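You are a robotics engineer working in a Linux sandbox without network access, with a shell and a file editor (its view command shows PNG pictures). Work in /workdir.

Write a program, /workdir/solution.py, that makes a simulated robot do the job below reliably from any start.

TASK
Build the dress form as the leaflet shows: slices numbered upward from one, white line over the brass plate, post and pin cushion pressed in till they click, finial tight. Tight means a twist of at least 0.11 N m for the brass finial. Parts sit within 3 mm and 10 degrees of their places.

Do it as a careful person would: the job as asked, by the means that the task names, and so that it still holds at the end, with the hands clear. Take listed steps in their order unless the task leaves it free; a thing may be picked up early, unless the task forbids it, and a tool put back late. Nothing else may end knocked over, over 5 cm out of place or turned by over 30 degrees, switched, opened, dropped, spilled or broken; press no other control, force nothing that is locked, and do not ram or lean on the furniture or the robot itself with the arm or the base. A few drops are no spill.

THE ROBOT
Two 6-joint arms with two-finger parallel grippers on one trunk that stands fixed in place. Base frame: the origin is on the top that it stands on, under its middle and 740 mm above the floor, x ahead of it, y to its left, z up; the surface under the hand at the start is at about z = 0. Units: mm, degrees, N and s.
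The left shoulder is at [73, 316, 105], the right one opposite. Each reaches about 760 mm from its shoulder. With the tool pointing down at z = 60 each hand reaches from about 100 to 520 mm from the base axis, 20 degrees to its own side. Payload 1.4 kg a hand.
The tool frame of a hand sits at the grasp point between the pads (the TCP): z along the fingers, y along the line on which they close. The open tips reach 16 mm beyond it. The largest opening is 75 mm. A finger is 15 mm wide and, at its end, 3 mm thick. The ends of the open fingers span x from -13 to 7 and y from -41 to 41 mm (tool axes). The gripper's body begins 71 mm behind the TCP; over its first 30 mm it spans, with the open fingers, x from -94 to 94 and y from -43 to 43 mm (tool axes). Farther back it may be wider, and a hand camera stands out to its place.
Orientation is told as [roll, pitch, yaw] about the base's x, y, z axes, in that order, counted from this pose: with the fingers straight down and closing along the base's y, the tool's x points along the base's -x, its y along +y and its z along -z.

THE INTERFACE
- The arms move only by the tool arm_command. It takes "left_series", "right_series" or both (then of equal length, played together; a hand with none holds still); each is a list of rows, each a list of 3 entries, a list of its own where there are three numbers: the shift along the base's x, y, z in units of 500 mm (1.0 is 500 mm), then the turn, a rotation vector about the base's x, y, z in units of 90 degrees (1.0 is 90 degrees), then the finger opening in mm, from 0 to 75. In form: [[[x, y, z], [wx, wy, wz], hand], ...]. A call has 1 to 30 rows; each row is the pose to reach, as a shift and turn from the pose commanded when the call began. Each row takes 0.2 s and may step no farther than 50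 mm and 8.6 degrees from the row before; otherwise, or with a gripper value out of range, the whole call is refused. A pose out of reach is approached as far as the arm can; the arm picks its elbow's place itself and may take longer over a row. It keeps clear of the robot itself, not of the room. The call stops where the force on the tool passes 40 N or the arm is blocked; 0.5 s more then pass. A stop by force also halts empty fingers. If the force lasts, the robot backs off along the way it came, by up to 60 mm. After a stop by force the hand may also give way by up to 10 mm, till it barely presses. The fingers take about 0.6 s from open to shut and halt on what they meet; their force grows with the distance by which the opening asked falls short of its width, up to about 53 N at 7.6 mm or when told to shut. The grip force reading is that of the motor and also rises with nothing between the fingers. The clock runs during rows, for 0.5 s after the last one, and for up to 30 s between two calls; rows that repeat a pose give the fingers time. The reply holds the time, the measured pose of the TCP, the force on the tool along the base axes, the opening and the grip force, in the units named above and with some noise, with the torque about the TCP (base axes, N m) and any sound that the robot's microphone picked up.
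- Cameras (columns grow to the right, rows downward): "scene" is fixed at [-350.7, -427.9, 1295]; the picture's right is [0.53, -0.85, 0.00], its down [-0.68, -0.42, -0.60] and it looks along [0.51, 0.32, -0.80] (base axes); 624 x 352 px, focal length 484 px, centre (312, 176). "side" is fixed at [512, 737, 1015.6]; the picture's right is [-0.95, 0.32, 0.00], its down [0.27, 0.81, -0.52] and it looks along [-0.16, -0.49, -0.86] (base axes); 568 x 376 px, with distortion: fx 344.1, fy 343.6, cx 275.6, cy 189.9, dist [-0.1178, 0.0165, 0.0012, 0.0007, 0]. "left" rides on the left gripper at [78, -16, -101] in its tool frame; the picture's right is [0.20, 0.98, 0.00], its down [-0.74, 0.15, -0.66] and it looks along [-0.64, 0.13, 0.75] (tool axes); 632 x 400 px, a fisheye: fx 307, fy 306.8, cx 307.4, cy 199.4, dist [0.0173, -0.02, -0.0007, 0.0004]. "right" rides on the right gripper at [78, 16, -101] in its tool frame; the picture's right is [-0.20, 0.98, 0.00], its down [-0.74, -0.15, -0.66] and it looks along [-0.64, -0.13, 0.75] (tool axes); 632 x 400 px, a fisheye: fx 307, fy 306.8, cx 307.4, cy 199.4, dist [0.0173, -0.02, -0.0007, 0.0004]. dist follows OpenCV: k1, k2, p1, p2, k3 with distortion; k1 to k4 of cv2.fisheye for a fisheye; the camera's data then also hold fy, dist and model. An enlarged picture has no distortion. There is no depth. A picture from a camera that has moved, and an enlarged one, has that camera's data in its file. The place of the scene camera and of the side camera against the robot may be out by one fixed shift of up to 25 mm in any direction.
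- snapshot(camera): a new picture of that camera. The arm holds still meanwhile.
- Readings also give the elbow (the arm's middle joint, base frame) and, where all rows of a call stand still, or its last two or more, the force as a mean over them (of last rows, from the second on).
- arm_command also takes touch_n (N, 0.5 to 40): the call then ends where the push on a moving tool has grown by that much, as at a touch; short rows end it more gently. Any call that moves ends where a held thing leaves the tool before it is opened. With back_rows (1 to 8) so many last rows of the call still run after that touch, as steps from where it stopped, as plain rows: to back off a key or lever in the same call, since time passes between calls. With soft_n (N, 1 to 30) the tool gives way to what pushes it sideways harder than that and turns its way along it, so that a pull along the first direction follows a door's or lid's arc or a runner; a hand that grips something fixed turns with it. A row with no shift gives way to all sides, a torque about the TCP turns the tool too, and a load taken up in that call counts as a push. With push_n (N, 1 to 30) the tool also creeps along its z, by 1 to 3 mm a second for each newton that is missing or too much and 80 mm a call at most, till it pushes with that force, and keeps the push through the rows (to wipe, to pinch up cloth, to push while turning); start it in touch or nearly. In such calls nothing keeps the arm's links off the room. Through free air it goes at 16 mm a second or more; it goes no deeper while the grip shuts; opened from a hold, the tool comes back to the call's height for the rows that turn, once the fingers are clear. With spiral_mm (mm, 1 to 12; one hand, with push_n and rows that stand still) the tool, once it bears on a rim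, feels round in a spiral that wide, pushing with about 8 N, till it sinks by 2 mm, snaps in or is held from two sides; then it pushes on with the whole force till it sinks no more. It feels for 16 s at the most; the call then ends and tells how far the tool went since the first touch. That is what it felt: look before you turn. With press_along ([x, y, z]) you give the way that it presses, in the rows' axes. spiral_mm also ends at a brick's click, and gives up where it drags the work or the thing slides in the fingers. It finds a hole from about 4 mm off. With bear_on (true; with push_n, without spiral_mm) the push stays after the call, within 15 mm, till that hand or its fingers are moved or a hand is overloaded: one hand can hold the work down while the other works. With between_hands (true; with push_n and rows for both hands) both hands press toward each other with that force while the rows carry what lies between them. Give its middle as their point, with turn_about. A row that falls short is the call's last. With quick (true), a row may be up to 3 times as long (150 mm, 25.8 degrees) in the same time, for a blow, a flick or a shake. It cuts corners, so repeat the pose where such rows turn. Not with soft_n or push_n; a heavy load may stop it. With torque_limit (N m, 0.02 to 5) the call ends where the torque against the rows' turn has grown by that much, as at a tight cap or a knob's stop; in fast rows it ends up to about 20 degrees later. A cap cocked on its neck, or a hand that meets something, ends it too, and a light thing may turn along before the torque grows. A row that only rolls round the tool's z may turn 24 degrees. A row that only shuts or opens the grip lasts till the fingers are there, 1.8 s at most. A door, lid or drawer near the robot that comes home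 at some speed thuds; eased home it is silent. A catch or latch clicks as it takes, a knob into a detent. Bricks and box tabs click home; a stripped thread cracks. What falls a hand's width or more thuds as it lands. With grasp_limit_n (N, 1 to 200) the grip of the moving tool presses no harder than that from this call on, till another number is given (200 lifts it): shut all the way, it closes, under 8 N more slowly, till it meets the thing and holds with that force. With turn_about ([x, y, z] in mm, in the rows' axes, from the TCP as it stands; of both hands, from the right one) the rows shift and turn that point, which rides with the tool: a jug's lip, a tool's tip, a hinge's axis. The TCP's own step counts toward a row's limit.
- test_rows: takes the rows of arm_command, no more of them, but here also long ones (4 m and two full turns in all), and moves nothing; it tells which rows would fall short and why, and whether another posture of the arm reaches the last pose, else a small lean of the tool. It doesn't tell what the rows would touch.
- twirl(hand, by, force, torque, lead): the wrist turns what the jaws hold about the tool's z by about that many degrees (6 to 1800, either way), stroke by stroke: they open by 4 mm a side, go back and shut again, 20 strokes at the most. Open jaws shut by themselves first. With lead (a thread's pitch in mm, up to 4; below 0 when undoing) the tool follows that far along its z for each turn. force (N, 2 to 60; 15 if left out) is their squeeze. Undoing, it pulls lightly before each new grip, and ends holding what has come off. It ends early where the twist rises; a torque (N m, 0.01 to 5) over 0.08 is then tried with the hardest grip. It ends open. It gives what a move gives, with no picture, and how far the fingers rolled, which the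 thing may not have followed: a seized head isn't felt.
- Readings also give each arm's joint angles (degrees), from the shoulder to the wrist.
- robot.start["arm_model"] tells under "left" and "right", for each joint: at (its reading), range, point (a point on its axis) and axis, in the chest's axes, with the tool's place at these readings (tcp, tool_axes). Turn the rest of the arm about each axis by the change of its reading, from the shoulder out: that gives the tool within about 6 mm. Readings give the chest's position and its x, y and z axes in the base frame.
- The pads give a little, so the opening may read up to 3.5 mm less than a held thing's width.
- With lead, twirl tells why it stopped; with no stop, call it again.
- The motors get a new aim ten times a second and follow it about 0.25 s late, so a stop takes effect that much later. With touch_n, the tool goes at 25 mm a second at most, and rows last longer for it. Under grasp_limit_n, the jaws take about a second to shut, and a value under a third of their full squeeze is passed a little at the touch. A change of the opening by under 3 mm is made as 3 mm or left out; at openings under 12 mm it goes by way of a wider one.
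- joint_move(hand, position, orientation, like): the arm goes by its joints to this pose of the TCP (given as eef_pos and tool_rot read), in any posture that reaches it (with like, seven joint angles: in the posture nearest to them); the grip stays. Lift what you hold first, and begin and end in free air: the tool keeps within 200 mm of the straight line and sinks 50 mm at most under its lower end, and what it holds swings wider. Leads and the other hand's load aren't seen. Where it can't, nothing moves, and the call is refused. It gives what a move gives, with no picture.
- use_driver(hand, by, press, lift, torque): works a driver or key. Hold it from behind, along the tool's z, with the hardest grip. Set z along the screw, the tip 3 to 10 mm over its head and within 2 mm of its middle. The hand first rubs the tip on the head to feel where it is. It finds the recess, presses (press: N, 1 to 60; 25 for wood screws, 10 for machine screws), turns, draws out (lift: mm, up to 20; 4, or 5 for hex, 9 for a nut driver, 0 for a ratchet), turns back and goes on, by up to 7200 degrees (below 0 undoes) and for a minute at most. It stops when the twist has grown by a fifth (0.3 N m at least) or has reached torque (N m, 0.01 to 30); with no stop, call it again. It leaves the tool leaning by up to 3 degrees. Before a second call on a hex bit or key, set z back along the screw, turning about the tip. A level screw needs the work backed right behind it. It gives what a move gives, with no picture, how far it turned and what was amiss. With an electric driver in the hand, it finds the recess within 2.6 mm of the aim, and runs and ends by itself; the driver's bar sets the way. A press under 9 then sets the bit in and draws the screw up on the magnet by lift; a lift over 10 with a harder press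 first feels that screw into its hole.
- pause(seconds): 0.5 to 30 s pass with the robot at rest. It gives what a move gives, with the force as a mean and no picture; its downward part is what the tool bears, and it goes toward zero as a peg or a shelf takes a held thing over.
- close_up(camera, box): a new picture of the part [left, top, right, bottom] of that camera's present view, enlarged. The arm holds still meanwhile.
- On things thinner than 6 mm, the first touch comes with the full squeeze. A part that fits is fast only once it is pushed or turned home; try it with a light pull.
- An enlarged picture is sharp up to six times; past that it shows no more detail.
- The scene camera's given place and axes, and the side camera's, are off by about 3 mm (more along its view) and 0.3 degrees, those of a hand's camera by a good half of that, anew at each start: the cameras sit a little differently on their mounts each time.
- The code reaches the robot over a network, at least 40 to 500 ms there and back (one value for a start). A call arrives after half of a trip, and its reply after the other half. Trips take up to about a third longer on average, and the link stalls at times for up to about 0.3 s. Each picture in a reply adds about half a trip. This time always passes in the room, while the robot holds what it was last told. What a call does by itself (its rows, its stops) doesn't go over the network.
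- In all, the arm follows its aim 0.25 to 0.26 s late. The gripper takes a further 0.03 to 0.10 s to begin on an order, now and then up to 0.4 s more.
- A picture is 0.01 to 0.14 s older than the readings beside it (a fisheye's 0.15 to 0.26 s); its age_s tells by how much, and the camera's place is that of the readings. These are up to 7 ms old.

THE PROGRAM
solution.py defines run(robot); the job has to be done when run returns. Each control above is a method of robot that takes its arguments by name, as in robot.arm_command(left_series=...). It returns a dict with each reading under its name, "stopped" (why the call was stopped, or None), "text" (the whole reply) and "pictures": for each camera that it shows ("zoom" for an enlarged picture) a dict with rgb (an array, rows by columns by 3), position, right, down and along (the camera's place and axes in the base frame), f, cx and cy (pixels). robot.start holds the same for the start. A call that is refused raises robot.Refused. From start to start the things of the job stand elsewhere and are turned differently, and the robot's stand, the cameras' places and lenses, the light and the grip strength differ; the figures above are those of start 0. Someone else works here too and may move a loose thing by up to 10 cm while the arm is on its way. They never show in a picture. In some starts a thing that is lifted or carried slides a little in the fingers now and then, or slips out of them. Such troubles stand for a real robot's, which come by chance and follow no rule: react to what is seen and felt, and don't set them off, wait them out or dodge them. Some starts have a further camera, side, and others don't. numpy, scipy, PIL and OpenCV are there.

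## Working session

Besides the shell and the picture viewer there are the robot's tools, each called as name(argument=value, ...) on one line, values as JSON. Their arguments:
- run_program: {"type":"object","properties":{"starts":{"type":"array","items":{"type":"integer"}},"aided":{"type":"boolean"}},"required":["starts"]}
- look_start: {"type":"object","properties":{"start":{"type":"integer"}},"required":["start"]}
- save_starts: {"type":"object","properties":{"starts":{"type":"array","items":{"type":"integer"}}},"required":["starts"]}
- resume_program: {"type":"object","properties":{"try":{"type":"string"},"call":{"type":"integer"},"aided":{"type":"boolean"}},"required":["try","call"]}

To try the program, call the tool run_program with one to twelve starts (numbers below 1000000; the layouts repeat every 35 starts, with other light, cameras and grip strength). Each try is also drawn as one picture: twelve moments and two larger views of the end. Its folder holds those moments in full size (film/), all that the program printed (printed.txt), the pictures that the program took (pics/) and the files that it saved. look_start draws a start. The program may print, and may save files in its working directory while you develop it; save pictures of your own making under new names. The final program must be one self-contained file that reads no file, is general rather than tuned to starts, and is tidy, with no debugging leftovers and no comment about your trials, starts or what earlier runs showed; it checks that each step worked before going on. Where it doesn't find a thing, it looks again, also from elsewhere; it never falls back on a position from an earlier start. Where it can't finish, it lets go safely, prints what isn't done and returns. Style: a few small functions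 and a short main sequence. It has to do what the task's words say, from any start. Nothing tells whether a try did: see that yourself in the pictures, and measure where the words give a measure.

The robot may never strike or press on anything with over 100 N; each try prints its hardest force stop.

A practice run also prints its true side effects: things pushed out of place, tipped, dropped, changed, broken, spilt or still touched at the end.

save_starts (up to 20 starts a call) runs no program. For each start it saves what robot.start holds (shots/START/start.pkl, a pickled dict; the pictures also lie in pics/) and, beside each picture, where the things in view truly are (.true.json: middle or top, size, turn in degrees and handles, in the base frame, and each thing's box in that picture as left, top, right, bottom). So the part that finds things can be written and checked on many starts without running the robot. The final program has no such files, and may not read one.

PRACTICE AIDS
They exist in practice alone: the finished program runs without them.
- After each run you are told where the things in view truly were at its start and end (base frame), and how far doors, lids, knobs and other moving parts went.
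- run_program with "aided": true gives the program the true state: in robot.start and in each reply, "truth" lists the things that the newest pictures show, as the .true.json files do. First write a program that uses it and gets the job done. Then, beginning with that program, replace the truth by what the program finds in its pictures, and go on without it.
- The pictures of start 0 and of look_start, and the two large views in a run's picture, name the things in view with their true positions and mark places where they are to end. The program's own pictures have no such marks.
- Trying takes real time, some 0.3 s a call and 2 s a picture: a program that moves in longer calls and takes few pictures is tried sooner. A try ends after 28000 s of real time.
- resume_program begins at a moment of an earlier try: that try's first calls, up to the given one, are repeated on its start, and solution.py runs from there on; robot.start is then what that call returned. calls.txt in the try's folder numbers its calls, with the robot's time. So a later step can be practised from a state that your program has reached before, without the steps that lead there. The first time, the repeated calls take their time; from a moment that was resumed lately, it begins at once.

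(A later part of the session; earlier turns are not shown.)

```bash
cd /workdir && cat src/d_cal.py src/e_fit.py src/f_things.py
```

```text
# ---------------------------------------------------------------- calibration

def features(picture):
    grey = cv2.cvtColor(picture.rgb, cv2.COLOR_RGB2GRAY)
    mask = cv2.erode(picture.free.astype(np.uint8), np.ones((11, 11), np.uint8))
    spots, looks = cv2.SIFT_create(1200, contrastThreshold=0.015, enable_precise_upscale=True).detectAndCompute(grey, mask)
    if len(spots) < 8:
        return np.zeros((0, 3)), np.zeros((0, 128), np.float32)
    return picture.rays([spot.pt for spot in spots]), np.sqrt(looks / looks.sum(1, keepdims=True))


def matches(one, other):
    """Index pairs of features that look alike and fit one relative camera pose."""
    if min(len(one[0]), len(other[0])) < 12:
        return []
    alike = one[1] @ other[1].T
    second, best = np.sqrt(np.maximum(0, 2 - 2 * np.partition(alike, -2, 1)[:, -2:])).T
    pairs = np.stack([np.arange(len(alike)), alike.argmax(1)], 1)[best < 0.75 * second]
    if len(pairs) < 12:
        return []
    a, b = one[0][pairs[:, 0]], other[0][pairs[:, 1]]
    _, good = cv2.findEssentialMat(a[:, :2] / a[:, 2:], b[:, :2] / b[:, 2:], np.eye(3), cv2.RANSAC, 0.99, 0.004, 120)
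    return pairs[good[:, 0] > 0] if good is not None and good.sum() >= 12 else []


def crossing(eyes, rays):
    """The point nearest to some rays."""
    across = np.eye(3) - rays[:, :, None] * rays[:, None, :]
    return np.linalg.solve(across.sum(0) + 1e-6 * np.eye(3), np.einsum("nij,nj->i", across, eyes))


def tracks(pictures):
    """Points seen in several pictures, and their sightings as picture index, point index and ray."""
    found = [features(picture) for picture in pictures]
    group = {}
    for i, j in itertools.combinations(range(len(pictures)), 2):
        for a, b in matches(found[i], found[j]):
            joined = group.get((i, a), {(i, a)}) | group.get((j, b), {(j, b)})
            if len({index for index, _ in joined}) == len(joined):
                group.update({member: joined for member in joined})
    points, sightings = [], []
    for members in sorted({tuple(sorted(members)) for members in group.values() if len(members) > 2}):
        eyes = np.array([pictures[i].eye for i, _ in members])
        rays = np.array([pictures[i].pose[:3, :3] @ found[i][0][k] for i, k in members])
        point = crossing(eyes, rays)
        agree = (unit(point - eyes) * rays).sum(1) > np.cos(0.16)
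        if agree.sum() > 2 and norm(point - eyes).min() > 90:
            sightings += [(i, len(points), *found[i][0][k]) for (i, k), ok in zip(members, agree) if ok]
            points.append(point)
    if len(points) < 60:
        raise Failed("too few landmarks to calibrate the arms")
    sightings = np.array(sightings)
    return np.array(points), sightings[:, 0].astype(int), sightings[:, 1].astype(int), sightings[:, 2:]


def camera_slopes(arm, q, errors):
    """A camera's pose and how it shifts and turns with each of the arm's errors."""
    poses = np.array([arm.true_pose(q, e) @ arm.mount(e) for e in np.vstack([errors, errors + 0.01 * np.eye(len(errors))])])
    return poses[0], np.hstack([poses[1:, :3, 3] - poses[0, :3, 3], rotvec(poses[1:] @ inv(poses[0]))]).T / 0.01


def calibrate(arms, pictures):
    """Finds the joint offsets and camera mounts that make the pictures agree. Returns well seen points."""
    points, shot, point, rays = tracks(pictures)
    first = unit(np.cross(rays, [0, 1, 0]))
    sideways = np.stack([first, np.cross(rays, first)], 1) * pictures[0].focal[0]
    owner = [[arm.name for arm in arms].index(picture.hand) for picture in pictures]
    joints = [arms[k].read_joints(p.read_pose @ inv(arms[k].given_mount)) for k, p in zip(owner, pictures)]
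    count, size = len(pictures), len(ERROR_SPREAD)
    shared = size * len(arms)
    spread = np.concatenate([np.tile(ERROR_SPREAD, len(arms)), np.full(6 * count, 0.14)])
    values = np.zeros(len(spread))
    for step in range(18):
        poses, slopes = np.zeros((count, 4, 4)), np.zeros((count, 6, len(values)))
        for i, k in enumerate(owner):
            errors, play = slice(size * k, size * (k + 1)), slice(shared + 6 * i, shared + 6 * i + 6)
            poses[i], slopes[i, :, errors] = camera_slopes(arms[k], joints[i] + values[play], values[errors])
            slopes[i, :, play] = slopes[i, :, errors][:, OFFSET]
        away = points[point] - poses[shot, :3, 3]
        across = np.einsum("nij,nkj->nik", sideways, poses[shot, :3, :3]) / norm(away)[:, None, None]
        miss = np.einsum("nij,nj->ni", across, away)
        by_point = across - miss[:, :, None] * away[:, None] / norm(away)[:, None, None] ** 2
        by_camera = np.concatenate([-by_point, np.radians(np.cross(by_point, away[:, None]))], 2)
        weight = 4 / (1 + (norm(miss) / max(0.7, 20 * 0.65 ** step)) ** 2)
        camera_step, point_step = bundle_step(by_camera, by_point, miss, weight, shot, point,
                                              slopes.reshape(6 * count, -1), values, spread)
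        values, points = values + camera_step, points + point_step
    for k, arm in enumerate(arms):
        arm.errors = values[size * k:size * (k + 1)]
    for picture, pose, k in zip(pictures, poses, owner):
        picture.pose, picture.mount, picture._free = pose, arms[k].mount(), None
    good = norm(miss) < 1.0
    if min(good[np.array(owner)[shot] == k].sum() for k in range(len(arms))) < 150:
        raise Failed("the pictures do not agree well enough to calibrate the arms")
    firmness = np.zeros((len(points), 3, 3))
    np.add.at(firmness, point[good], np.einsum("nij,nik->njk", by_point, by_point)[good])
    return points[(np.bincount(point[good], minlength=len(points)) > 2) & (np.linalg.eigvalsh(firmness)[:, 0] > 0.02)]


def bundle_step(by_camera, by_point, miss, weight, shot, point, slopes, values, spread):
    """One Gauss-Newton step for the calibration values and the points."""
    cameras, count = len(slopes) // 6, point.max() + 1
    both = np.concatenate([by_camera, by_point], 2)
    square = np.einsum("n,nij,nik->njk", weight, both, both)
    pull = np.einsum("n,nij,ni->nj", weight, both, miss)
    cc, pp, cp = np.zeros((cameras, cameras, 6, 6)), np.zeros((count, 3, 3)), np.zeros((cameras, count, 6, 3))
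    c, p = np.zeros((cameras, 6)), np.zeros((count, 3))
    for total, index, part in ((cc, (shot, shot), square[:, :6, :6]), (pp, point, square[:, 6:, 6:]),
                               (cp, (shot, point), square[:, :6, 6:]), (c, shot, pull[:, :6]), (p, point, pull[:, 6:])):
        np.add.at(total, index, part)
    loose = np.linalg.inv(pp + 1e-5 * np.eye(3))
    cc, coupled, cp = (m.transpose(0, 2, 1, 3).reshape(6 * cameras, -1) for m in (cc, cp @ loose, cp))
    matrix = slopes.T @ (cc - coupled @ cp.T) @ slopes + np.diag(spread ** -2.0)
    step = -np.linalg.solve(matrix, slopes.T @ (c.ravel() - coupled @ p.ravel()) + values / spread ** 2)
    return step, -np.einsum("nij,nj->ni", loose, p + (cp.T @ (slopes @ step)).reshape(-1, 3))


# azimuth, distance and height of the hand; its azimuth against that, tilt and spin
INNER_VIEWS = [(-55, 250, 160, 0, 6, -60), (-50, 350, 150, 0, 8, 90), (-45, 400, 190, 10, 18, 0),
               (-40, 170, 160, 0, 6, 0), (-35, 200, 160, 0, 6, -85), (-25, 350, 150, 0, 10, 0),
               (-20, 280, 290, 10, 40, 0), (-15, 290, 165, -60, 22, -20), (-5, 330, 150, 0, 7, -95),
               (0, 300, 290, -25, 44, 0), (-5, 280, 165, 50, 22, 20), (0, 340, 150, 0, 9, 0), (0, 150, 160, 0, 7, 0)]
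OUTER_VIEWS = [(20, 330, 150, 0, 9, 0), (40, 170, 160, 0, 6, 0), (50, 350, 150, 0, 8, 95), (50, 420, 190, 0, 20, 0),
               (75, 420, 170, 0, 14, 0), (80, 380, 150, 0, 10, -90), (80, 200, 160, 0, 6, 0), (95, 170, 150, 0, 6, 60)]


def view_poses(arm, views):
    return [tool(arm.foot + distance * toward(arm.side * azimuth) + UP * height,
                 arm.side * (azimuth + off), tilt, arm.side * spin)
            for azimuth, distance, height, off, tilt, spin in views]


# ---------------------------------------------------------------- fitting known shapes to pictures
# A shape is a table of samples: point, tangent (zero on a smooth wall), the normals of the two faces
# that meet there, and 1 or -1 where the left side is known to be brighter or darker.

def edge(corners, normal=UP, other=None, bright=0, step=2.0):
    """Samples along straight lines."""
    corners, rows = np.array(corners, float), []
    for a, b in zip(corners, corners[1:]):
        count = max(2, int(norm(b - a) / step))
        rows += [[*(a + (b - a) * (i + 0.5) / count), *unit(b - a), *normal, *(normal if other is None else other), bright]
                 for i in range(count)]
    return np.array(rows)


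def patch(xs, ys, z, bright, step=1.5):
    """The rim of a rectangle that is brighter or darker than the face it lies on."""
    return edge([(xs[i], ys[j], z) for i, j in ((0, 0), (1, 0), (1, 1), (0, 1), (0, 0))], bright=bright, step=step)


def oval(z, front, back=None, side=None, power=2.0):
    """A level, counter-clockwise outline around the z axis."""
    x, y, _ = toward(np.arange(0.0, 360, 5)).T
    sizes = np.where(x > 0, front, back or front), side or front
    radius = (np.abs(x) ** power + np.abs(y) ** power) ** (-1 / power)
    return np.stack([x * radius * sizes[0], y * radius * sizes[1], 0 * x + z], 1)


def along(outline):
    return unit(np.roll(outline, -1, -2) - np.roll(outline, 1, -2))


def rim(outline, normal, other, bright=0):
    every = max(1, round(1.5 / norm(outline[1] - outline[0])))
    columns = np.broadcast_arrays(outline, along(outline), normal, other)
    return np.hstack([*columns, np.full((len(outline), 1), bright)])[::every]


def loft(outlines):
    """Samples of the solid between outlines, given from the bottom up."""
    rings = np.array(outlines)
    walls = unit(np.cross(along(rings[:-1] + rings[1:]), rings[1:] - rings[:-1]))
    faces = [-UP, *walls, UP]
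    rows = [rim(ring, below, above) for ring, below, above in zip(rings, faces, faces[1:])
            if np.mean(np.sum(below * above, -1)) < 0.8]
    for low, high, wall in zip(rings, rings[1:], walls):
        count = int(norm(high - low).mean() / 1.5) + 1
        rows += [np.hstack([low + (high - low) * (i + 0.5) / count, 0 * wall, wall, wall, 0 * wall[:, :1]])
                 for i in range(count)]
    return np.concatenate(rows)


def in_sight(shape, eye, discs):
    """The samples that show as an edge from the eye, with their tangents; discs (z, radius) may hide them."""
    points, tangents, normal, other = np.split(shape[:, :12], 4, 1)
    view = unit(eye - points)
    facing = np.maximum(np.sum(normal * view, 1), np.sum(other * view, 1))
    smooth = ~tangents.any(1)
    seen = np.where(smooth, np.abs(facing) < 0.045, facing > 0.04)
    for z, radius in discs:
        way = (z - points[:, 2]) / (view[:, 2] + 1e-9)
        seen &= (way < 0.1) | (norm((points + way[:, None] * view)[:, :2]) > radius)
    across = unit(np.where(smooth[:, None], normal, np.cross(view, tangents)))
    return points[seen], across[seen], np.cross(across, view)[seen], shape[seen, 12]


def seen_edges(model, pose, picture):
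    """Evenly spread points on the model's edges that a picture shows: points, directions across and ahead, brighter side."""
    points, across, ahead, bright = in_sight(model.shape, apply(inv(pose), picture.eye), model.discs)
    points, across, ahead = apply(pose, points), across @ pose[:3, :3].T, ahead @ pose[:3, :3].T
    pixels = picture.project(points)
    cells = np.rint(pixels / max(1, picture.focal[0] / norm(pose[:3, 3] - picture.eye)))
    keep = np.unique(cells @ [1e5, 1], return_index=True)[1]
    keep = np.sort(keep[picture.shows(pixels[keep])])
    return points[keep], across[keep], ahead[keep], bright[keep]


def edge_offsets(model, pose, picture, reach):
    """Where the picture has each edge of the model: points, directions across, offsets (mm), and clarity."""
    points, across, ahead, bright = seen_edges(model, pose, picture)
    if len(points) < 8:
        return np.zeros((0, 3)), np.zeros((0, 3)), np.zeros(0), np.zeros(0)
    at = picture.project(points)
    by_across, by_ahead = picture.project(points + np.array([across, ahead])) - at
    scale = np.median(norm(by_across))
    step = max(reach / 10, 0.35 / scale)
    offsets = np.arange(-12, 13) * step
    line = at[:, None] + offsets[:, None] * by_across[:, None]
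    image = picture.smoothed(step * scale)
    colours = np.mean([picture.colours(line + side * by_ahead[:, None], image) for side in (-0.6, 0, 0.6)], 0)
    change = colours[:, 2:] - colours[:, :-2]
    strength = np.where(bright[:, None], bright[:, None] * change.sum(2) / 1.7, norm(change)).clip(0)
    strength *= picture.shows(line[:, 1:-1]) * max(1, 1 / (step * scale))
    rows = np.arange(len(at))
    best = 1 + (np.sqrt(strength) * np.exp(-(offsets[1:-1] / (12 * step)) ** 2))[:, 1:-1].argmax(1)
    before, peak, after = (strength[rows, best + i] for i in (-1, 0, 1))
    between_steps = np.clip((after - before) / np.maximum(2 * (2 * peak - before - after), 1e-6), -1, 1)
    clarity = peak ** 2 / (peak ** 2 + 0.08 ** 2) * (peak >= np.maximum(before, after))
    return points, across, offsets[best + 1] + between_steps * step, clarity


@dataclass
class Guess:
    """A rough pose of a model. spread tells how far it may be out: shifts along and turns about the pivot's axes."""
    model: object
    pose: np.ndarray
    pictures: list
    spread: tuple
    pivot: np.ndarray = None

    def __post_init__(self):
        self.pivot = frame(at=self.pose[:3, 3]) if self.pivot is None else self.pivot

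    def centre(self, pose):
        return (pose @ inv(self.pose) @ self.pivot)[:3, 3]

    def gone(self, pose):
        return np.concatenate([self.centre(pose) - self.pivot[:3, 3], rotvec(pose @ inv(self.pose))])

    @property
    def firmness(self):
        axes = block_diag(self.pivot[:3, :3], self.pivot[:3, :3])
        return axes * np.array(self.spread, float) ** -2.0 @ axes.T


def fit_together(guesses, starts, play, reach):
    """Moves models onto their edges in the same views, each of which may be out by its play (mm).

    Returns the poses and, for each model, how well each of its edge points is met.
    """
    poses, shifts, views = list(starts), np.zeros((len(play), 3)), 6 * len(guesses)
    firmness = block_diag(*(guess.firmness for guess in guesses), np.diag(np.repeat(play, 3) ** -2.0))
    grain = min(norm(guesses[0].pivot[:3, 3] - picture.eye) / picture.focal[0] for picture in guesses[0].pictures)
    for span in np.geomspace(reach, min(reach, 1.0), 4).repeat(2):
        rows, centres = [], [guess.centre(pose) for guess, pose in zip(guesses, poses)]
        for k, (guess, pose) in enumerate(zip(guesses, poses)):
            for i, picture in enumerate(guess.pictures):
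                points, across, offsets, clarity = edge_offsets(guess.model, shifted(pose, shifts[i]), picture, span)
                slopes = np.zeros((len(points), len(firmness)))
                slopes[:, 6 * k:6 * k + 6] = np.hstack([across, np.radians(np.cross(points - centres[k], across))])
                slopes[:, views + 3 * i:views + 3 * i + 3] = across
                rows.append((slopes, offsets, clarity, np.full(len(points), k)))
        slopes, offsets, clarity, owner = map(np.concatenate, zip(*rows))
        gone = np.concatenate([guess.gone(pose) for guess, pose in zip(guesses, poses)] + [shifts.ravel()])
        step, width = np.zeros(len(firmness)), max(span / 4, grain / 2)
        for scale in (2 * width, width, width, width):
            weight = clarity / (1 + ((offsets - slopes @ step) / scale) ** 2) ** 2 / (9 * width ** 2)
            step = np.linalg.solve(slopes.T * weight @ slopes + firmness, slopes.T @ (weight * offsets) - firmness @ gone)
        poses = [shifted(turned(pose, by[3:], centre), by[:3]) for pose, centre, by in zip(poses, centres, step[:views].reshape(-1, 6))]
        shifts += step[views:].reshape(-1, 3)
    met = clarity * np.exp(-((offsets - slopes @ step) / max(0.6, 1.2 * grain)) ** 2)
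    return poses, [met[owner == k] for k in range(len(guesses))]


def share(met):
    return float(met.sum() / max(20, len(met)))


def likely_poses(guess, step):
    """The shifted poses within a guess's spread that lay most of its edges on edges of the pictures, with their merits."""
    counts = (2.2 * np.array(guess.spread[:3]) / step).astype(int)
    grid = (np.moveaxis(np.indices(2 * counts + 1), 0, -1) - counts) * step
    moves, total, seen = grid.reshape(-1, 3) @ guess.pivot[:3, :3].T, 0.0, 0
    for picture in guess.pictures:
        points, _, ahead, _ = seen_edges(guess.model, guess.pose, picture)
        every = len(points) // 150 + 1
        if len(points) > 8:
            points, ahead, seen = points[::every], ahead[::every], seen + len(points)
            at = picture.project(points)
            angle, slopes = np.radians(2 * heading(picture.project(points + ahead) - at)), picture.project(points + np.eye(3)[:, None]) - at
            lines = picture.colours(at + np.tensordot(moves, slopes, 1), picture.lines(step * np.median(norm(slopes).max(0))))
            total = total + every * (lines[..., 0] @ np.cos(angle) + lines[..., 1] @ np.sin(angle))
    merit = np.reshape(total - 0.01 * max(seen, 1) * norm(grid / guess.spread[:3]).ravel() ** 2, grid.shape[:3])
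    peaks = np.flatnonzero(merit == ndimage.maximum_filter(merit, 5))
    return [(merit.flat[i], guess, shifted(guess.pose, moves[i])) for i in peaks[np.argsort(-merit.flat[peaks])[:2]]]


@dataclass
class Fit:
    """A model's pose, the share of its edges that are met there, and the weight of that evidence."""
    pose: np.ndarray
    score: float
    weight: float


def locate(*guesses, tries=2, step=1.0):
    """The best fit of a model near any of some guesses."""
    starts, fits = sorted((start for guess in guesses for start in likely_poses(guess, step)), key=lambda start: -start[0]), []
    for _, guess, start in starts[:tries]:
        play = [0.7 if len(guess.pictures) > 1 else 0.01] * len(guess.pictures)
        (pose,), (met,) = fit_together([guess], [start], play, 2.5 * step)
        doubt = 0.005 * guess.gone(pose) @ guess.firmness @ guess.gone(pose)
        fits.append(Fit(pose, share(met), np.sum(met - 0.35 - doubt)))
    return max(fits, key=lambda fit: fit.weight)


def locate_widely(guess, turns, spread):
    """Like locate; where the model is not plainly there, it is also sought farther off and turned about the pivot's axes."""
    fit, axes = locate(guess), guess.pivot[:3, :3]
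    if fit.score > 0.75:
        return fit
    wide = [Guess(guess.model, turned(guess.pose, axes @ turn, guess.pivot[:3, 3]), guess.pictures, spread, guess.pivot) for turn in turns]
    other = locate(*wide, tries=8, step=2.0).pose
    other = locate(Guess(guess.model, other, guess.pictures, guess.spread, frame(axes, guess.centre(other))))
    return other if other.weight > 1.2 * fit.weight and other.score > fit.score + 0.04 else fit


# ---------------------------------------------------------------- the kit
# A part's origin is on its axis, in its bottom face; a slice's x runs along its white line.
# The base's origin is on the socket's axis, on top of the plate; the brass plate lies toward its -x.

SECTIONS = [(23, 27, 40), (25, 29, 42), (25, 29, 42), (24.5, 26.5, 39.5), (23, 22, 35), (21, 19, 30), (22, 19, 30.5),
            (25, 21, 33), (32, 22, 36), (30, 23, 38), (23, 23, 41), (17.5, 19, 42), (15.5, 16.5, 26)]
SLICE, HOLE, PLATE, SOCKET, POST, SHOULDER_AT, BOARD = 13.0, 5.27, 10.0, 23.0, 258.0, 243.2, 8.0
PIN = np.array([0.0, -56.0, 0.0])


@dataclass(eq=False)
class Thing:
    name: str
    shape: np.ndarray                 # edge samples
    solid: np.ndarray                 # points on its surface
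    waist: float = 0.0                # the height at which it is pinched
    depth: float = 0.0                # how far the fingertips may reach below that
    seat: np.ndarray = None           # its place in the base's frame
    discs: list = field(default_factory=list)
    number: int = 0
    pose: np.ndarray = None
    mounted: bool = False

    @property
    def height(self):
        return self.solid[:, 2].max()

    @property
    def points(self):
        return apply(self.pose, self.solid)

    @property
    def middle(self):
        return apply(self.pose, UP * self.height / 2)

    @property
    def radius(self):
        return norm(self.solid - UP * self.height / 2).max()


def skin(outlines):
    return np.concatenate([outline[::3] for outline in outlines])


def label_of(number):
    """Middle and half size of a slice's label."""
    return np.array([0, -(SECTIONS[number][2] + 6) / 2, SLICE]), 7.57 if number == 12 else 9.07


def body_slice(number):
    outlines = [oval(z, *SECTIONS[k], power=2.3) for z, k in ((0, number - 1), (SLICE, number))]
    (_, y, _), half = label_of(number)
    front = SECTIONS[number][0] - 0.5
    marks = [patch((-HOLE, HOLE), (-HOLE, HOLE), SLICE, -1), patch((-half, half), (y - half, y + half), SLICE, 1),
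             edge([(front, 2.13, SLICE), (7.35, 2.13, SLICE), (7.35, -2.13, SLICE), (front, -2.13, SLICE)], bright=1)]
    return Thing(f"slice {number}", np.concatenate([loft(outlines), *marks]), skin(outlines), 7, 6.2,
                 flat(UP * (SOCKET + 39 + SLICE * (number - 1)), 180), number=number)


def turned_part(name, profile, waist, depth, seat, hole=True, discs=()):
    outlines = [oval(z, radius) for radius, z in profile]
    bore = [rim(oval(profile[-1][1] - 0.8, 7.5), UP, UP, -1)] if hole else []
    return Thing(name, np.concatenate([loft(outlines), *bore]), skin(outlines[::1 + len(outlines) // 8]),
                 waist, depth, frame(at=seat), list(discs))


def dome(radius, z, height):
    return [(radius * np.cos(a), z + height * np.sin(a)) for a in np.radians(np.arange(5, 90, 5))]


def square_loft(profile):
    """The edges of a square column whose half width and height follow a profile."""
    rows, turns = [], rot(np.arange(4)[:, None] * UP * 90)
    faces = [-UP, *(unit(np.array([z - y, 0, a - b])) for (a, y), (b, z) in zip(profile, profile[1:])), UP]
    for turn, next_turn in zip(turns, np.roll(turns, -1, 0)):
        for (a, y), (b, z), face in zip(profile, profile[1:], faces[1:]):
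            rows.append(edge([turn @ (a, a, y), turn @ (b, b, z)], turn @ face, next_turn @ face, step=1.0))
        for (a, z), below, above in zip(profile, faces, faces[1:]):
            rows.append(edge([turn @ (a, -a, z), turn @ (a, a, z)], turn @ below, turn @ above, step=1.0))
    return np.concatenate(rows)


def square_post():
    tip = loft([oval(z, radius) for radius, z in ((2.8, SHOULDER_AT + 4), (2.8, POST - 1.6), (1.8, POST))])
    bar = square_loft([(3.7, 0), (5, 1.3), (5, SHOULDER_AT), (3.1, SHOULDER_AT + 2.9)])
    near_an_end = np.abs(bar[:, 2] - SHOULDER_AT / 2) > SHOULDER_AT / 2 - 14
    shape = [bar[near_an_end | (bar[:, 2] % 6 < 1)], tip[tip[:, 2] > SHOULDER_AT + 4]]
    solid = np.concatenate([filled(box((-5, 5), (-5, 5), (0, SHOULDER_AT)), 11), [UP * POST]])
    return Thing("post", np.concatenate(shape), solid, 125, 9, frame())


def base_plate():
    corners = [(35, 55), (-35, 55), (-35, -55), (35, -55)]
    outline = np.concatenate([(x, y, 0) + 25 * toward(90 * k + np.arange(0.0, 91, 15)) for k, (x, y) in enumerate(corners)])
    pin = loft([oval(z, radius)[::3] + PIN for radius, z in ((3.9, 0), (3.9, 10.5), (2.9, 11.5))])
    shape = [square_loft([(15.9, 0), (15.9, SOCKET)]), patch((-5.1, 5.1), (-5.1, 5.1), SOCKET, -1, 0.8),
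             patch((-50.7, -32.6), (-27.9, 27.9), 0.3, 1), pin]
    return Thing("base", np.concatenate(shape), outline, 15, 10, frame())


def kit():
    """The loose things, in the leaflet's order."""
    top = SOCKET + 39 + 12 * SLICE
    cushion = turned_part("pin cushion", [(18, 0), (18, 14), *dome(18.2, 14, 15.6)], 8, 7, PIN, hole=False)
    cushion.shape = np.concatenate([cushion.shape, rim(oval(14, 18.1), oval(0, 1), oval(0, 1))])
    return [cushion,
            square_post(),
            turned_part("collar", [(15, 0.6), (15, 8.2), (14.2, 9)], 5, 4.2, UP * SOCKET),
            turned_part("stem", [(13, 0), (15, 4), (15, 25), (22, 25.01), (22, 30)], 27.5, 9, UP * (SOCKET + 9),
                        discs=[(25, 21.9)]),
            *map(body_slice, range(1, 13)),
            turned_part("neck", [(14, 0.8), (14, 17), (13, 18)], 10, 8, UP * top),
            turned_part("neck ring", [(16, 0.8), (16, 6.5), (14.5, 8)], 4.5, 3.7, UP * (top + 18)),
            turned_part("finial", [(12, 0), (12, 17), *dome(12, 17, 12.5)], 11, 7, UP * (top + 26), hole=False)]
```

```bash
cd /workdir && cat src/g_bench.py src/i_handle.py
```

```text
# ---------------------------------------------------------------- the table

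class Bench:
    """What is known of the table: its floor, what stands on it for good, the kit and the arms."""

    def __init__(self, robot):
        self.arms = [Arm(robot, "left"), Arm(robot, "right")]
        self.base, self.parts = base_plate(), kit()
        self.cushion, self.post, self.finial = self.parts[0], self.parts[1], self.parts[-1]
        self.floor = Ground()
        self.fixed = Ground(40 + 2 * np.maximum(0, Ground.PLACES[..., 0] - 480))

    def other(self, arm):
        return self.arms[arm is self.arms[0]]

    def things(self, *without):
        """Heights of the robot's own stand, of the fixed things and of the parts that are not in a hand."""
        ground = self.fixed.with_points(np.array([[0, 0, 900.0]]), 38).with_points(np.array([[0, 0, 130.0]]), 62)
        for arm in self.arms:
            ground = ground.with_points(np.array([arm.foot + UP * 110]), 40)
            ground = ground.with_solid(arm.foot + box((-52, 52), (-117, 117), (0, 26)).reshape(-1, 3))
        if self.base.pose is not None and self.base not in without:
            ground = ground.with_solid(apply(self.base.pose, box((-16, 16), (-16, 16), (0, SOCKET)).reshape(-1, 3)))
        for part in self.parts:
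            if part.pose is not None and part not in without and all(part is not arm.load for arm in self.arms):
                ground = ground.with_solid(part.points)
        return ground

    def room(self, arm, *without, alone=False):
        other, ground = self.other(arm), self.things(*without)
        if not alone:
            ground = ground.with_points(other.body(other.joints[None], other.hand_points(75.0))[0][0], 16)
        return Room(arm, self.floor if self.base.pose is None else self.floor.with_solid(self.base.points), ground)

    def move(self, arm, pose):
        """Takes an arm to a pose; the other one makes way where it has to."""
        other = self.other(arm)
        if not other.load and self.room(arm).margin(pose, arm.gap) < self.room(arm, alone=True).margin(pose, arm.gap):
            self.park(other)
        try:
            travel(self.room(arm), pose)
        except Failed as failure:
            if other.load or "stopped" in str(failure):
                raise
            self.park(other)
            travel(self.room(arm), pose)

    def park(self, arm):
        travel(self.room(arm), tool(arm.foot + 120 * toward(arm.side * 30) + UP * 170, arm.side * 30, 15))

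    def set_base(self, pose):
        self.base.pose = pose
        for part in self.parts:
            if part.mounted:
                part.pose = pose @ part.seat


# ---------------------------------------------------------------- taking and leaving things

def pinch(point, azimuth, tilt, depth):
    """The hand's pose that has a point between its pads, with the fingertips at most so far below it."""
    sine, cosine = np.sin(np.radians(tilt)), max(0.1, np.cos(np.radians(tilt)))
    toward_edge = np.clip(tilt / 8, -4, 4) if depth < 8 else 0
    beyond = np.clip((depth - (7 - abs(toward_edge)) * abs(sine)) / cosine, 2, 10)
    return tool(point, azimuth, tilt) @ frame(at=(-toward_edge, 0, beyond - 16))


def hole_pinch(part, azimuth, tilt, side):
    """The hand's pose that has one fingertip's corner in a slice's hole and the other one outside its wall."""
    outward = toward(azimuth + 90 * side)
    bottom, top = (np.max(outline @ outward) for outline in np.split(part.solid, 2))
    ahead, down, _ = HOLE * toward(2 * tilt)
    corner = outward * (HOLE + top + (bottom - top) * down / SLICE) / 2 - ahead * toward(azimuth) + UP * (SLICE - down)
    return tool(corner, azimuth, tilt) @ frame(at=(-7, 0, -16))


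def hover(hand, by=60.0):
    """The hand's pose drawn up and back from a grasp."""
    return shifted(hand, by * unit(UP - hand[..., :3, 2]))


def taper(part, outward):
    """By what angle a slice's wall leans inward on the side that faces a direction."""
    bottom, top = (np.max(outward @ outline.T, -1) for outline in np.split(part.solid, 2))
    return np.degrees(np.arctan2(bottom - top, SLICE))


def wedge(part, grasp):
    """The angle by which a pinch on a slice has to rely on friction."""
    closing = grasp[..., :3, 1]
    outward = closing * np.sign(-inv(grasp)[..., 1, 3:])
    return np.where(by_hole(part, grasp), taper(part, outward), taper(part, closing) + taper(part, -closing)) / 2


def grasps(part):
    """Poses of the hand on a part, in the part's frame."""
    if part.name == "post":
        ways = itertools.product([UP * z for z in (95, 110, 125, 140)], range(0, 360, 90), [*range(-100, -55, 5), *range(60, 105, 5)])
    elif part.number:
        middle = (part.solid.min(0) + part.solid.max(0)) / 2 * [1, 0, 0]
        ways = itertools.product([middle + UP * (part.waist + up) for up in (0, 3)], range(0, 360, 90), range(-30, 55, 5))
        inner = itertools.product(range(0, 360, 90), range(25, 55, 5), (1, -1))
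        found = np.array([pinch(*way, part.depth) for way in ways] + [hole_pinch(part, *way) for way in inner])
        return found[(width(part, found) < 67) & (wedge(part, found) < np.where(by_hole(part, found), 10, 14))]
    else:
        tilts = range(-30, 55, 5) if lean(part.pose) < 45 else range(-130, 135, 10)
        ways = itertools.product([UP * (part.waist + up) for up in (0, 2)], range(0, 360, 15), tilts)
    return np.array([pinch(*way, part.depth) for way in ways])


def by_hole(part, grasp):
    return (np.abs(apply(inv(grasp), UP[None] * SLICE)[..., 0, 1]) > 8.5) & bool(part.number)


def width(part, grasp):
    beside = np.abs(apply(inv(grasp), UP[None] * SLICE)[..., 0, 1])
    return np.where(by_hole(part, grasp), 2 * (beside - HOLE), np.ptp(apply(inv(grasp), part.solid)[..., 1], axis=-1))


def opening(part, grasp):
    return float(min(75, np.max(width(part, grasp) + np.where(by_hole(part, grasp), 7, 12))))


def strain(arm, poses):
    """Grows as poses come near the ends of the arm's joints."""
    return np.nan_to_num((np.clip(1 - leeway(arm.joints_for(poses)) / 15, 0, 1) ** 2).sum(-1), nan=9)


def grasp_costs(room, part, hands, choices):
    """How awkward it is to take or leave a part with each of these poses of the hand; inf where it is barred."""
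    margin = np.full(len(hands), -1.0)
    widths = np.round(width(part, choices))
    for size in np.unique(widths):
        same = widths == size
        margin[same] = room.margin(hands[same], opening(part, choices[same]))
        for by in (20, 60):
            same &= margin > 0
            if same.any():
                margin[same] = np.minimum(margin[same], room.margin(hover(hands[same], by), opening(part, choices[same])))
    askew = np.abs(hands[:, 2, 1])
    return np.where(margin > 0, 8 / np.maximum(margin, 1) + strain(room.arm, hands) + strain(room.arm, hover(hands, 70)).clip(0, 2) + 3 * askew ** 2, np.inf)


def preference(part, choices, tilt):
    """Dislike of grasps for leaning otherwise than wished and for pinching a part away from its waist."""
    leaning = np.degrees(np.arctan2(-choices[:, 2, 0], -choices[:, 2, 2]))
    if part.name == "post":
        return np.abs(choices[:, 2, 3] + 6 * choices[:, 2, 2] - part.waist) / 30 + np.abs(np.abs(leaning) - 65) / 20
    shallow = apply(choices, [(7, 0, 16), (-7, 0, 16)])[..., 2].min(1) - part.waist + part.depth
    cost = np.abs(leaning - tilt) / 15 + np.clip(shallow, 0, 3) * (part.depth < 8) + 0.7 * (width(part, choices) > 59)
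    if part.number:
        cost = np.where(by_hole(part, choices), 3 + np.abs(leaning - 42) / 10, cost) + np.maximum(wedge(part, choices), 0) ** 2 / 20
    return cost


def refit(part, pose, picture):
    """The fit of a part that lies near a pose."""
    if part.name == "post":
        return locate(Guess(part, pose, [picture], (4, 2, 2, 1, 1, 0.5), pose @ frame(at=UP * part.waist)))
    spread = (5, 5, 1.5, 2, 2, 5) if part.number or lean(pose) > 45 else (5, 5, 1.5, 2, 2, 0.1)
    return locate(Guess(part, pose, [picture], spread))


def take(bench, arm, part, grasp):
    """Looks at a part from close by, grasps it and lifts it."""
    arm.grip(opening(part, grasp))
    bench.move(arm, hover(part.pose @ grasp))
    arm.settle(hover(part.pose @ grasp), within=2)
    picture = arm.close_up(part.middle, part.radius + 12)
    fit = refit(part, part.pose, picture)
    trace("look", picture, part=part.name, pose=fit.pose, score=fit.score, was=part.pose)
    if fit.score < 0.3:
        raise Failed(f"the {part.name} is not where it was")
    part.pose = pose = fit.pose
    hand = pose @ grasp
    if by_hole(part, grasp):
        for _ in range(3):
            arm.settle(shifted(hand, 9 * UP))
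            arm.line(shifted(hand, -2 * UP), step=3, rest=1)
            if abs((inv(hand) @ arm.pose)[1, 3]) < 1.8:
                break
    else:
        arm.settle(hover(hand, 20))
        arm.line(hand, step=6, rest=1)
        arm.settle(hand, within=1, tries=2)
    trace("at", arm, off=(inv(hand) @ arm.pose)[:3, 3])
    if apart(arm.pose, hand)[0] > 4.5:
        raise Failed(f"the fingers do not get to the {part.name}")
    gap = arm.grip(0, 200 if part.name in ("pin cushion", "post", "finial") else 20 if by_hole(part, grasp) else 30)
    trace("gripped", arm, want=width(part, grasp))
    if not -6 < gap - width(part, grasp) < 3:
        raise Failed(f"the fingers missed the {part.name}")
    arm.load, arm.held = part, inv(arm.pose) @ pose
    arm.held[1, 3] = inv(grasp)[1, 3]
    arm.line(hover(hand), rest=1)
    check_held(arm)


def held_guess(arm, pictures):
    spread = (2.5, 0.7, 2.5, 1.5, 3, 1.5) if arm.load.name != "post" else (4, 0.5, 4, 0.7, 2, 0.7)
    return Guess(arm.load, arm.pose @ arm.held, pictures, spread, arm.pose @ frame(at=UP * 10))


def check_held(arm, picture=None):
    """Measures how the hand holds its load."""
    part, hand = arm.load, arm.pose
    picture = picture or arm.close_up(hand[:3, 3], min(part.radius + 8, 60))
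    sideways = (0, 10, -10) if part.number else (0,)
    fit = locate_widely(held_guess(arm, [picture]), itertools.product(sideways, range(-30, 31, 10), sideways), (5, 2, 5, 5, 5, 5))
    trace("held", picture, part=part.name, pose=fit.pose, score=fit.score, was=hand @ arm.held)
    if fit.score < 0.35:
        raise Failed(f"the {part.name} is not in the fingers as it should be")
    arm.held = inv(hand) @ fit.pose


def release(arm):
    """Opens the fingers and draws the hand back from what it held."""
    part, hand = arm.load, arm.pose
    part.pose, arm.load = hand @ arm.held, None
    arm.grip(opening(part, inv(arm.held)))
    arm.reckon()
    arm.line(hover(hand), step=10, rest=1)


def put(bench, arm, pose):
    """Sets the load down on the table."""
    part, hand = arm.load, pose @ inv(arm.held)
    bench.move(arm, hover(hand))
    check_held(arm)
    hand = pose @ inv(arm.held)
    arm.settle(hover(hand, 15), within=1.5)
    arm.line(shifted(hand, -1.5 * UP), step=4, rest=1)
    trace("put", arm, off=(inv(hand) @ arm.pose)[:3, 3])
    release(arm)
    picture = arm.close_up(part.middle, part.radius + 12)
    fit = refit(part, pose, picture)
    part.pose = fit.pose
    trace("look", picture, part=part.name, pose=part.pose, score=fit.score, was=pose)


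def free_spots(bench, part):
    """Level places on the table with room for a part, and how much room each has."""
    floor = bench.floor.with_solid(bench.base.points).heights
    step = cv2.morphologyEx(floor, cv2.MORPH_GRADIENT, np.ones((3, 3))) > 2
    taken = bench.things(part).with_solid(bench.base.points).heights > 0
    level, room = (cv2.distanceTransform((~mask).astype(np.uint8), cv2.DIST_L2, 5)[::8, ::8] * Ground.CELL for mask in (step, taken))
    good = (level > part.radius + 4) & (room > part.radius + 12) & (Ground.PLACES[::8, ::8, 0] > 90)
    return np.dstack([Ground.PLACES, floor])[::8, ::8][good], room[good] - part.radius


def restage(bench, part, builder, wanted):
    """Moves a part to where the building arm can take it by one of the wanted grasps, or at least toward there."""
    choices, rooms = grasps(part), {arm: bench.room(arm, part, alone=True) for arm in bench.arms}
    costs = {arm: grasp_costs(rooms[arm], part, part.pose @ choices, choices) + preference(part, choices, 15) for arm in bench.arms}
    picks = [(cost[i], arm, choices[i]) for arm, cost in costs.items() for i in np.argsort(cost)[:25] if np.isfinite(cost[i])]
    if not picks:
        raise Failed(f"no way to grasp the {part.name}")
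    spots, room = free_spots(bench, part)
    away = norm((spots - builder.foot)[:, :2])
    order = np.abs(away - 340) / 150 + 40 / np.minimum(room, 80) + norm(spots - part.middle) / 400
    facing = heading(-wanted[0][:3, 0])
    plans = []
    for k in np.argsort(order)[:400]:
        if sum(cost < 50 for cost, *_ in plans) > 60:
            break
        for off in (0, 35, -35, 70, -70, 180):
            pose = flat(spots[k], heading(spots[k] - builder.foot) + off - facing)
            ways = [(cost, arm, grasp) for cost, arm, grasp in picks if arm.reaches([pose @ grasp, hover(pose @ grasp)])]
            after = min(50, grasp_costs(rooms[builder], part, pose @ wanted, wanted).min()) if ways else 50
            for cost, arm, grasp in sorted(ways, key=lambda way: way[0])[:3]:
                cost += grasp_costs(rooms[arm], part, (pose @ grasp)[None], grasp[None])[0]
                plans += [(cost + after + order[k] + abs(off) / 70, arm, grasp, pose)] if np.isfinite(cost) else []
    if not plans:
        raise Failed(f"no place for the {part.name}")
    _, arm, grasp, pose = min(plans, key=lambda plan: plan[0])
    trace("restage", arm, part=part.name, to=pose[:3, 3], cost=_)
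    take(bench, arm, part, grasp)
    put(bench, arm, pose)
```

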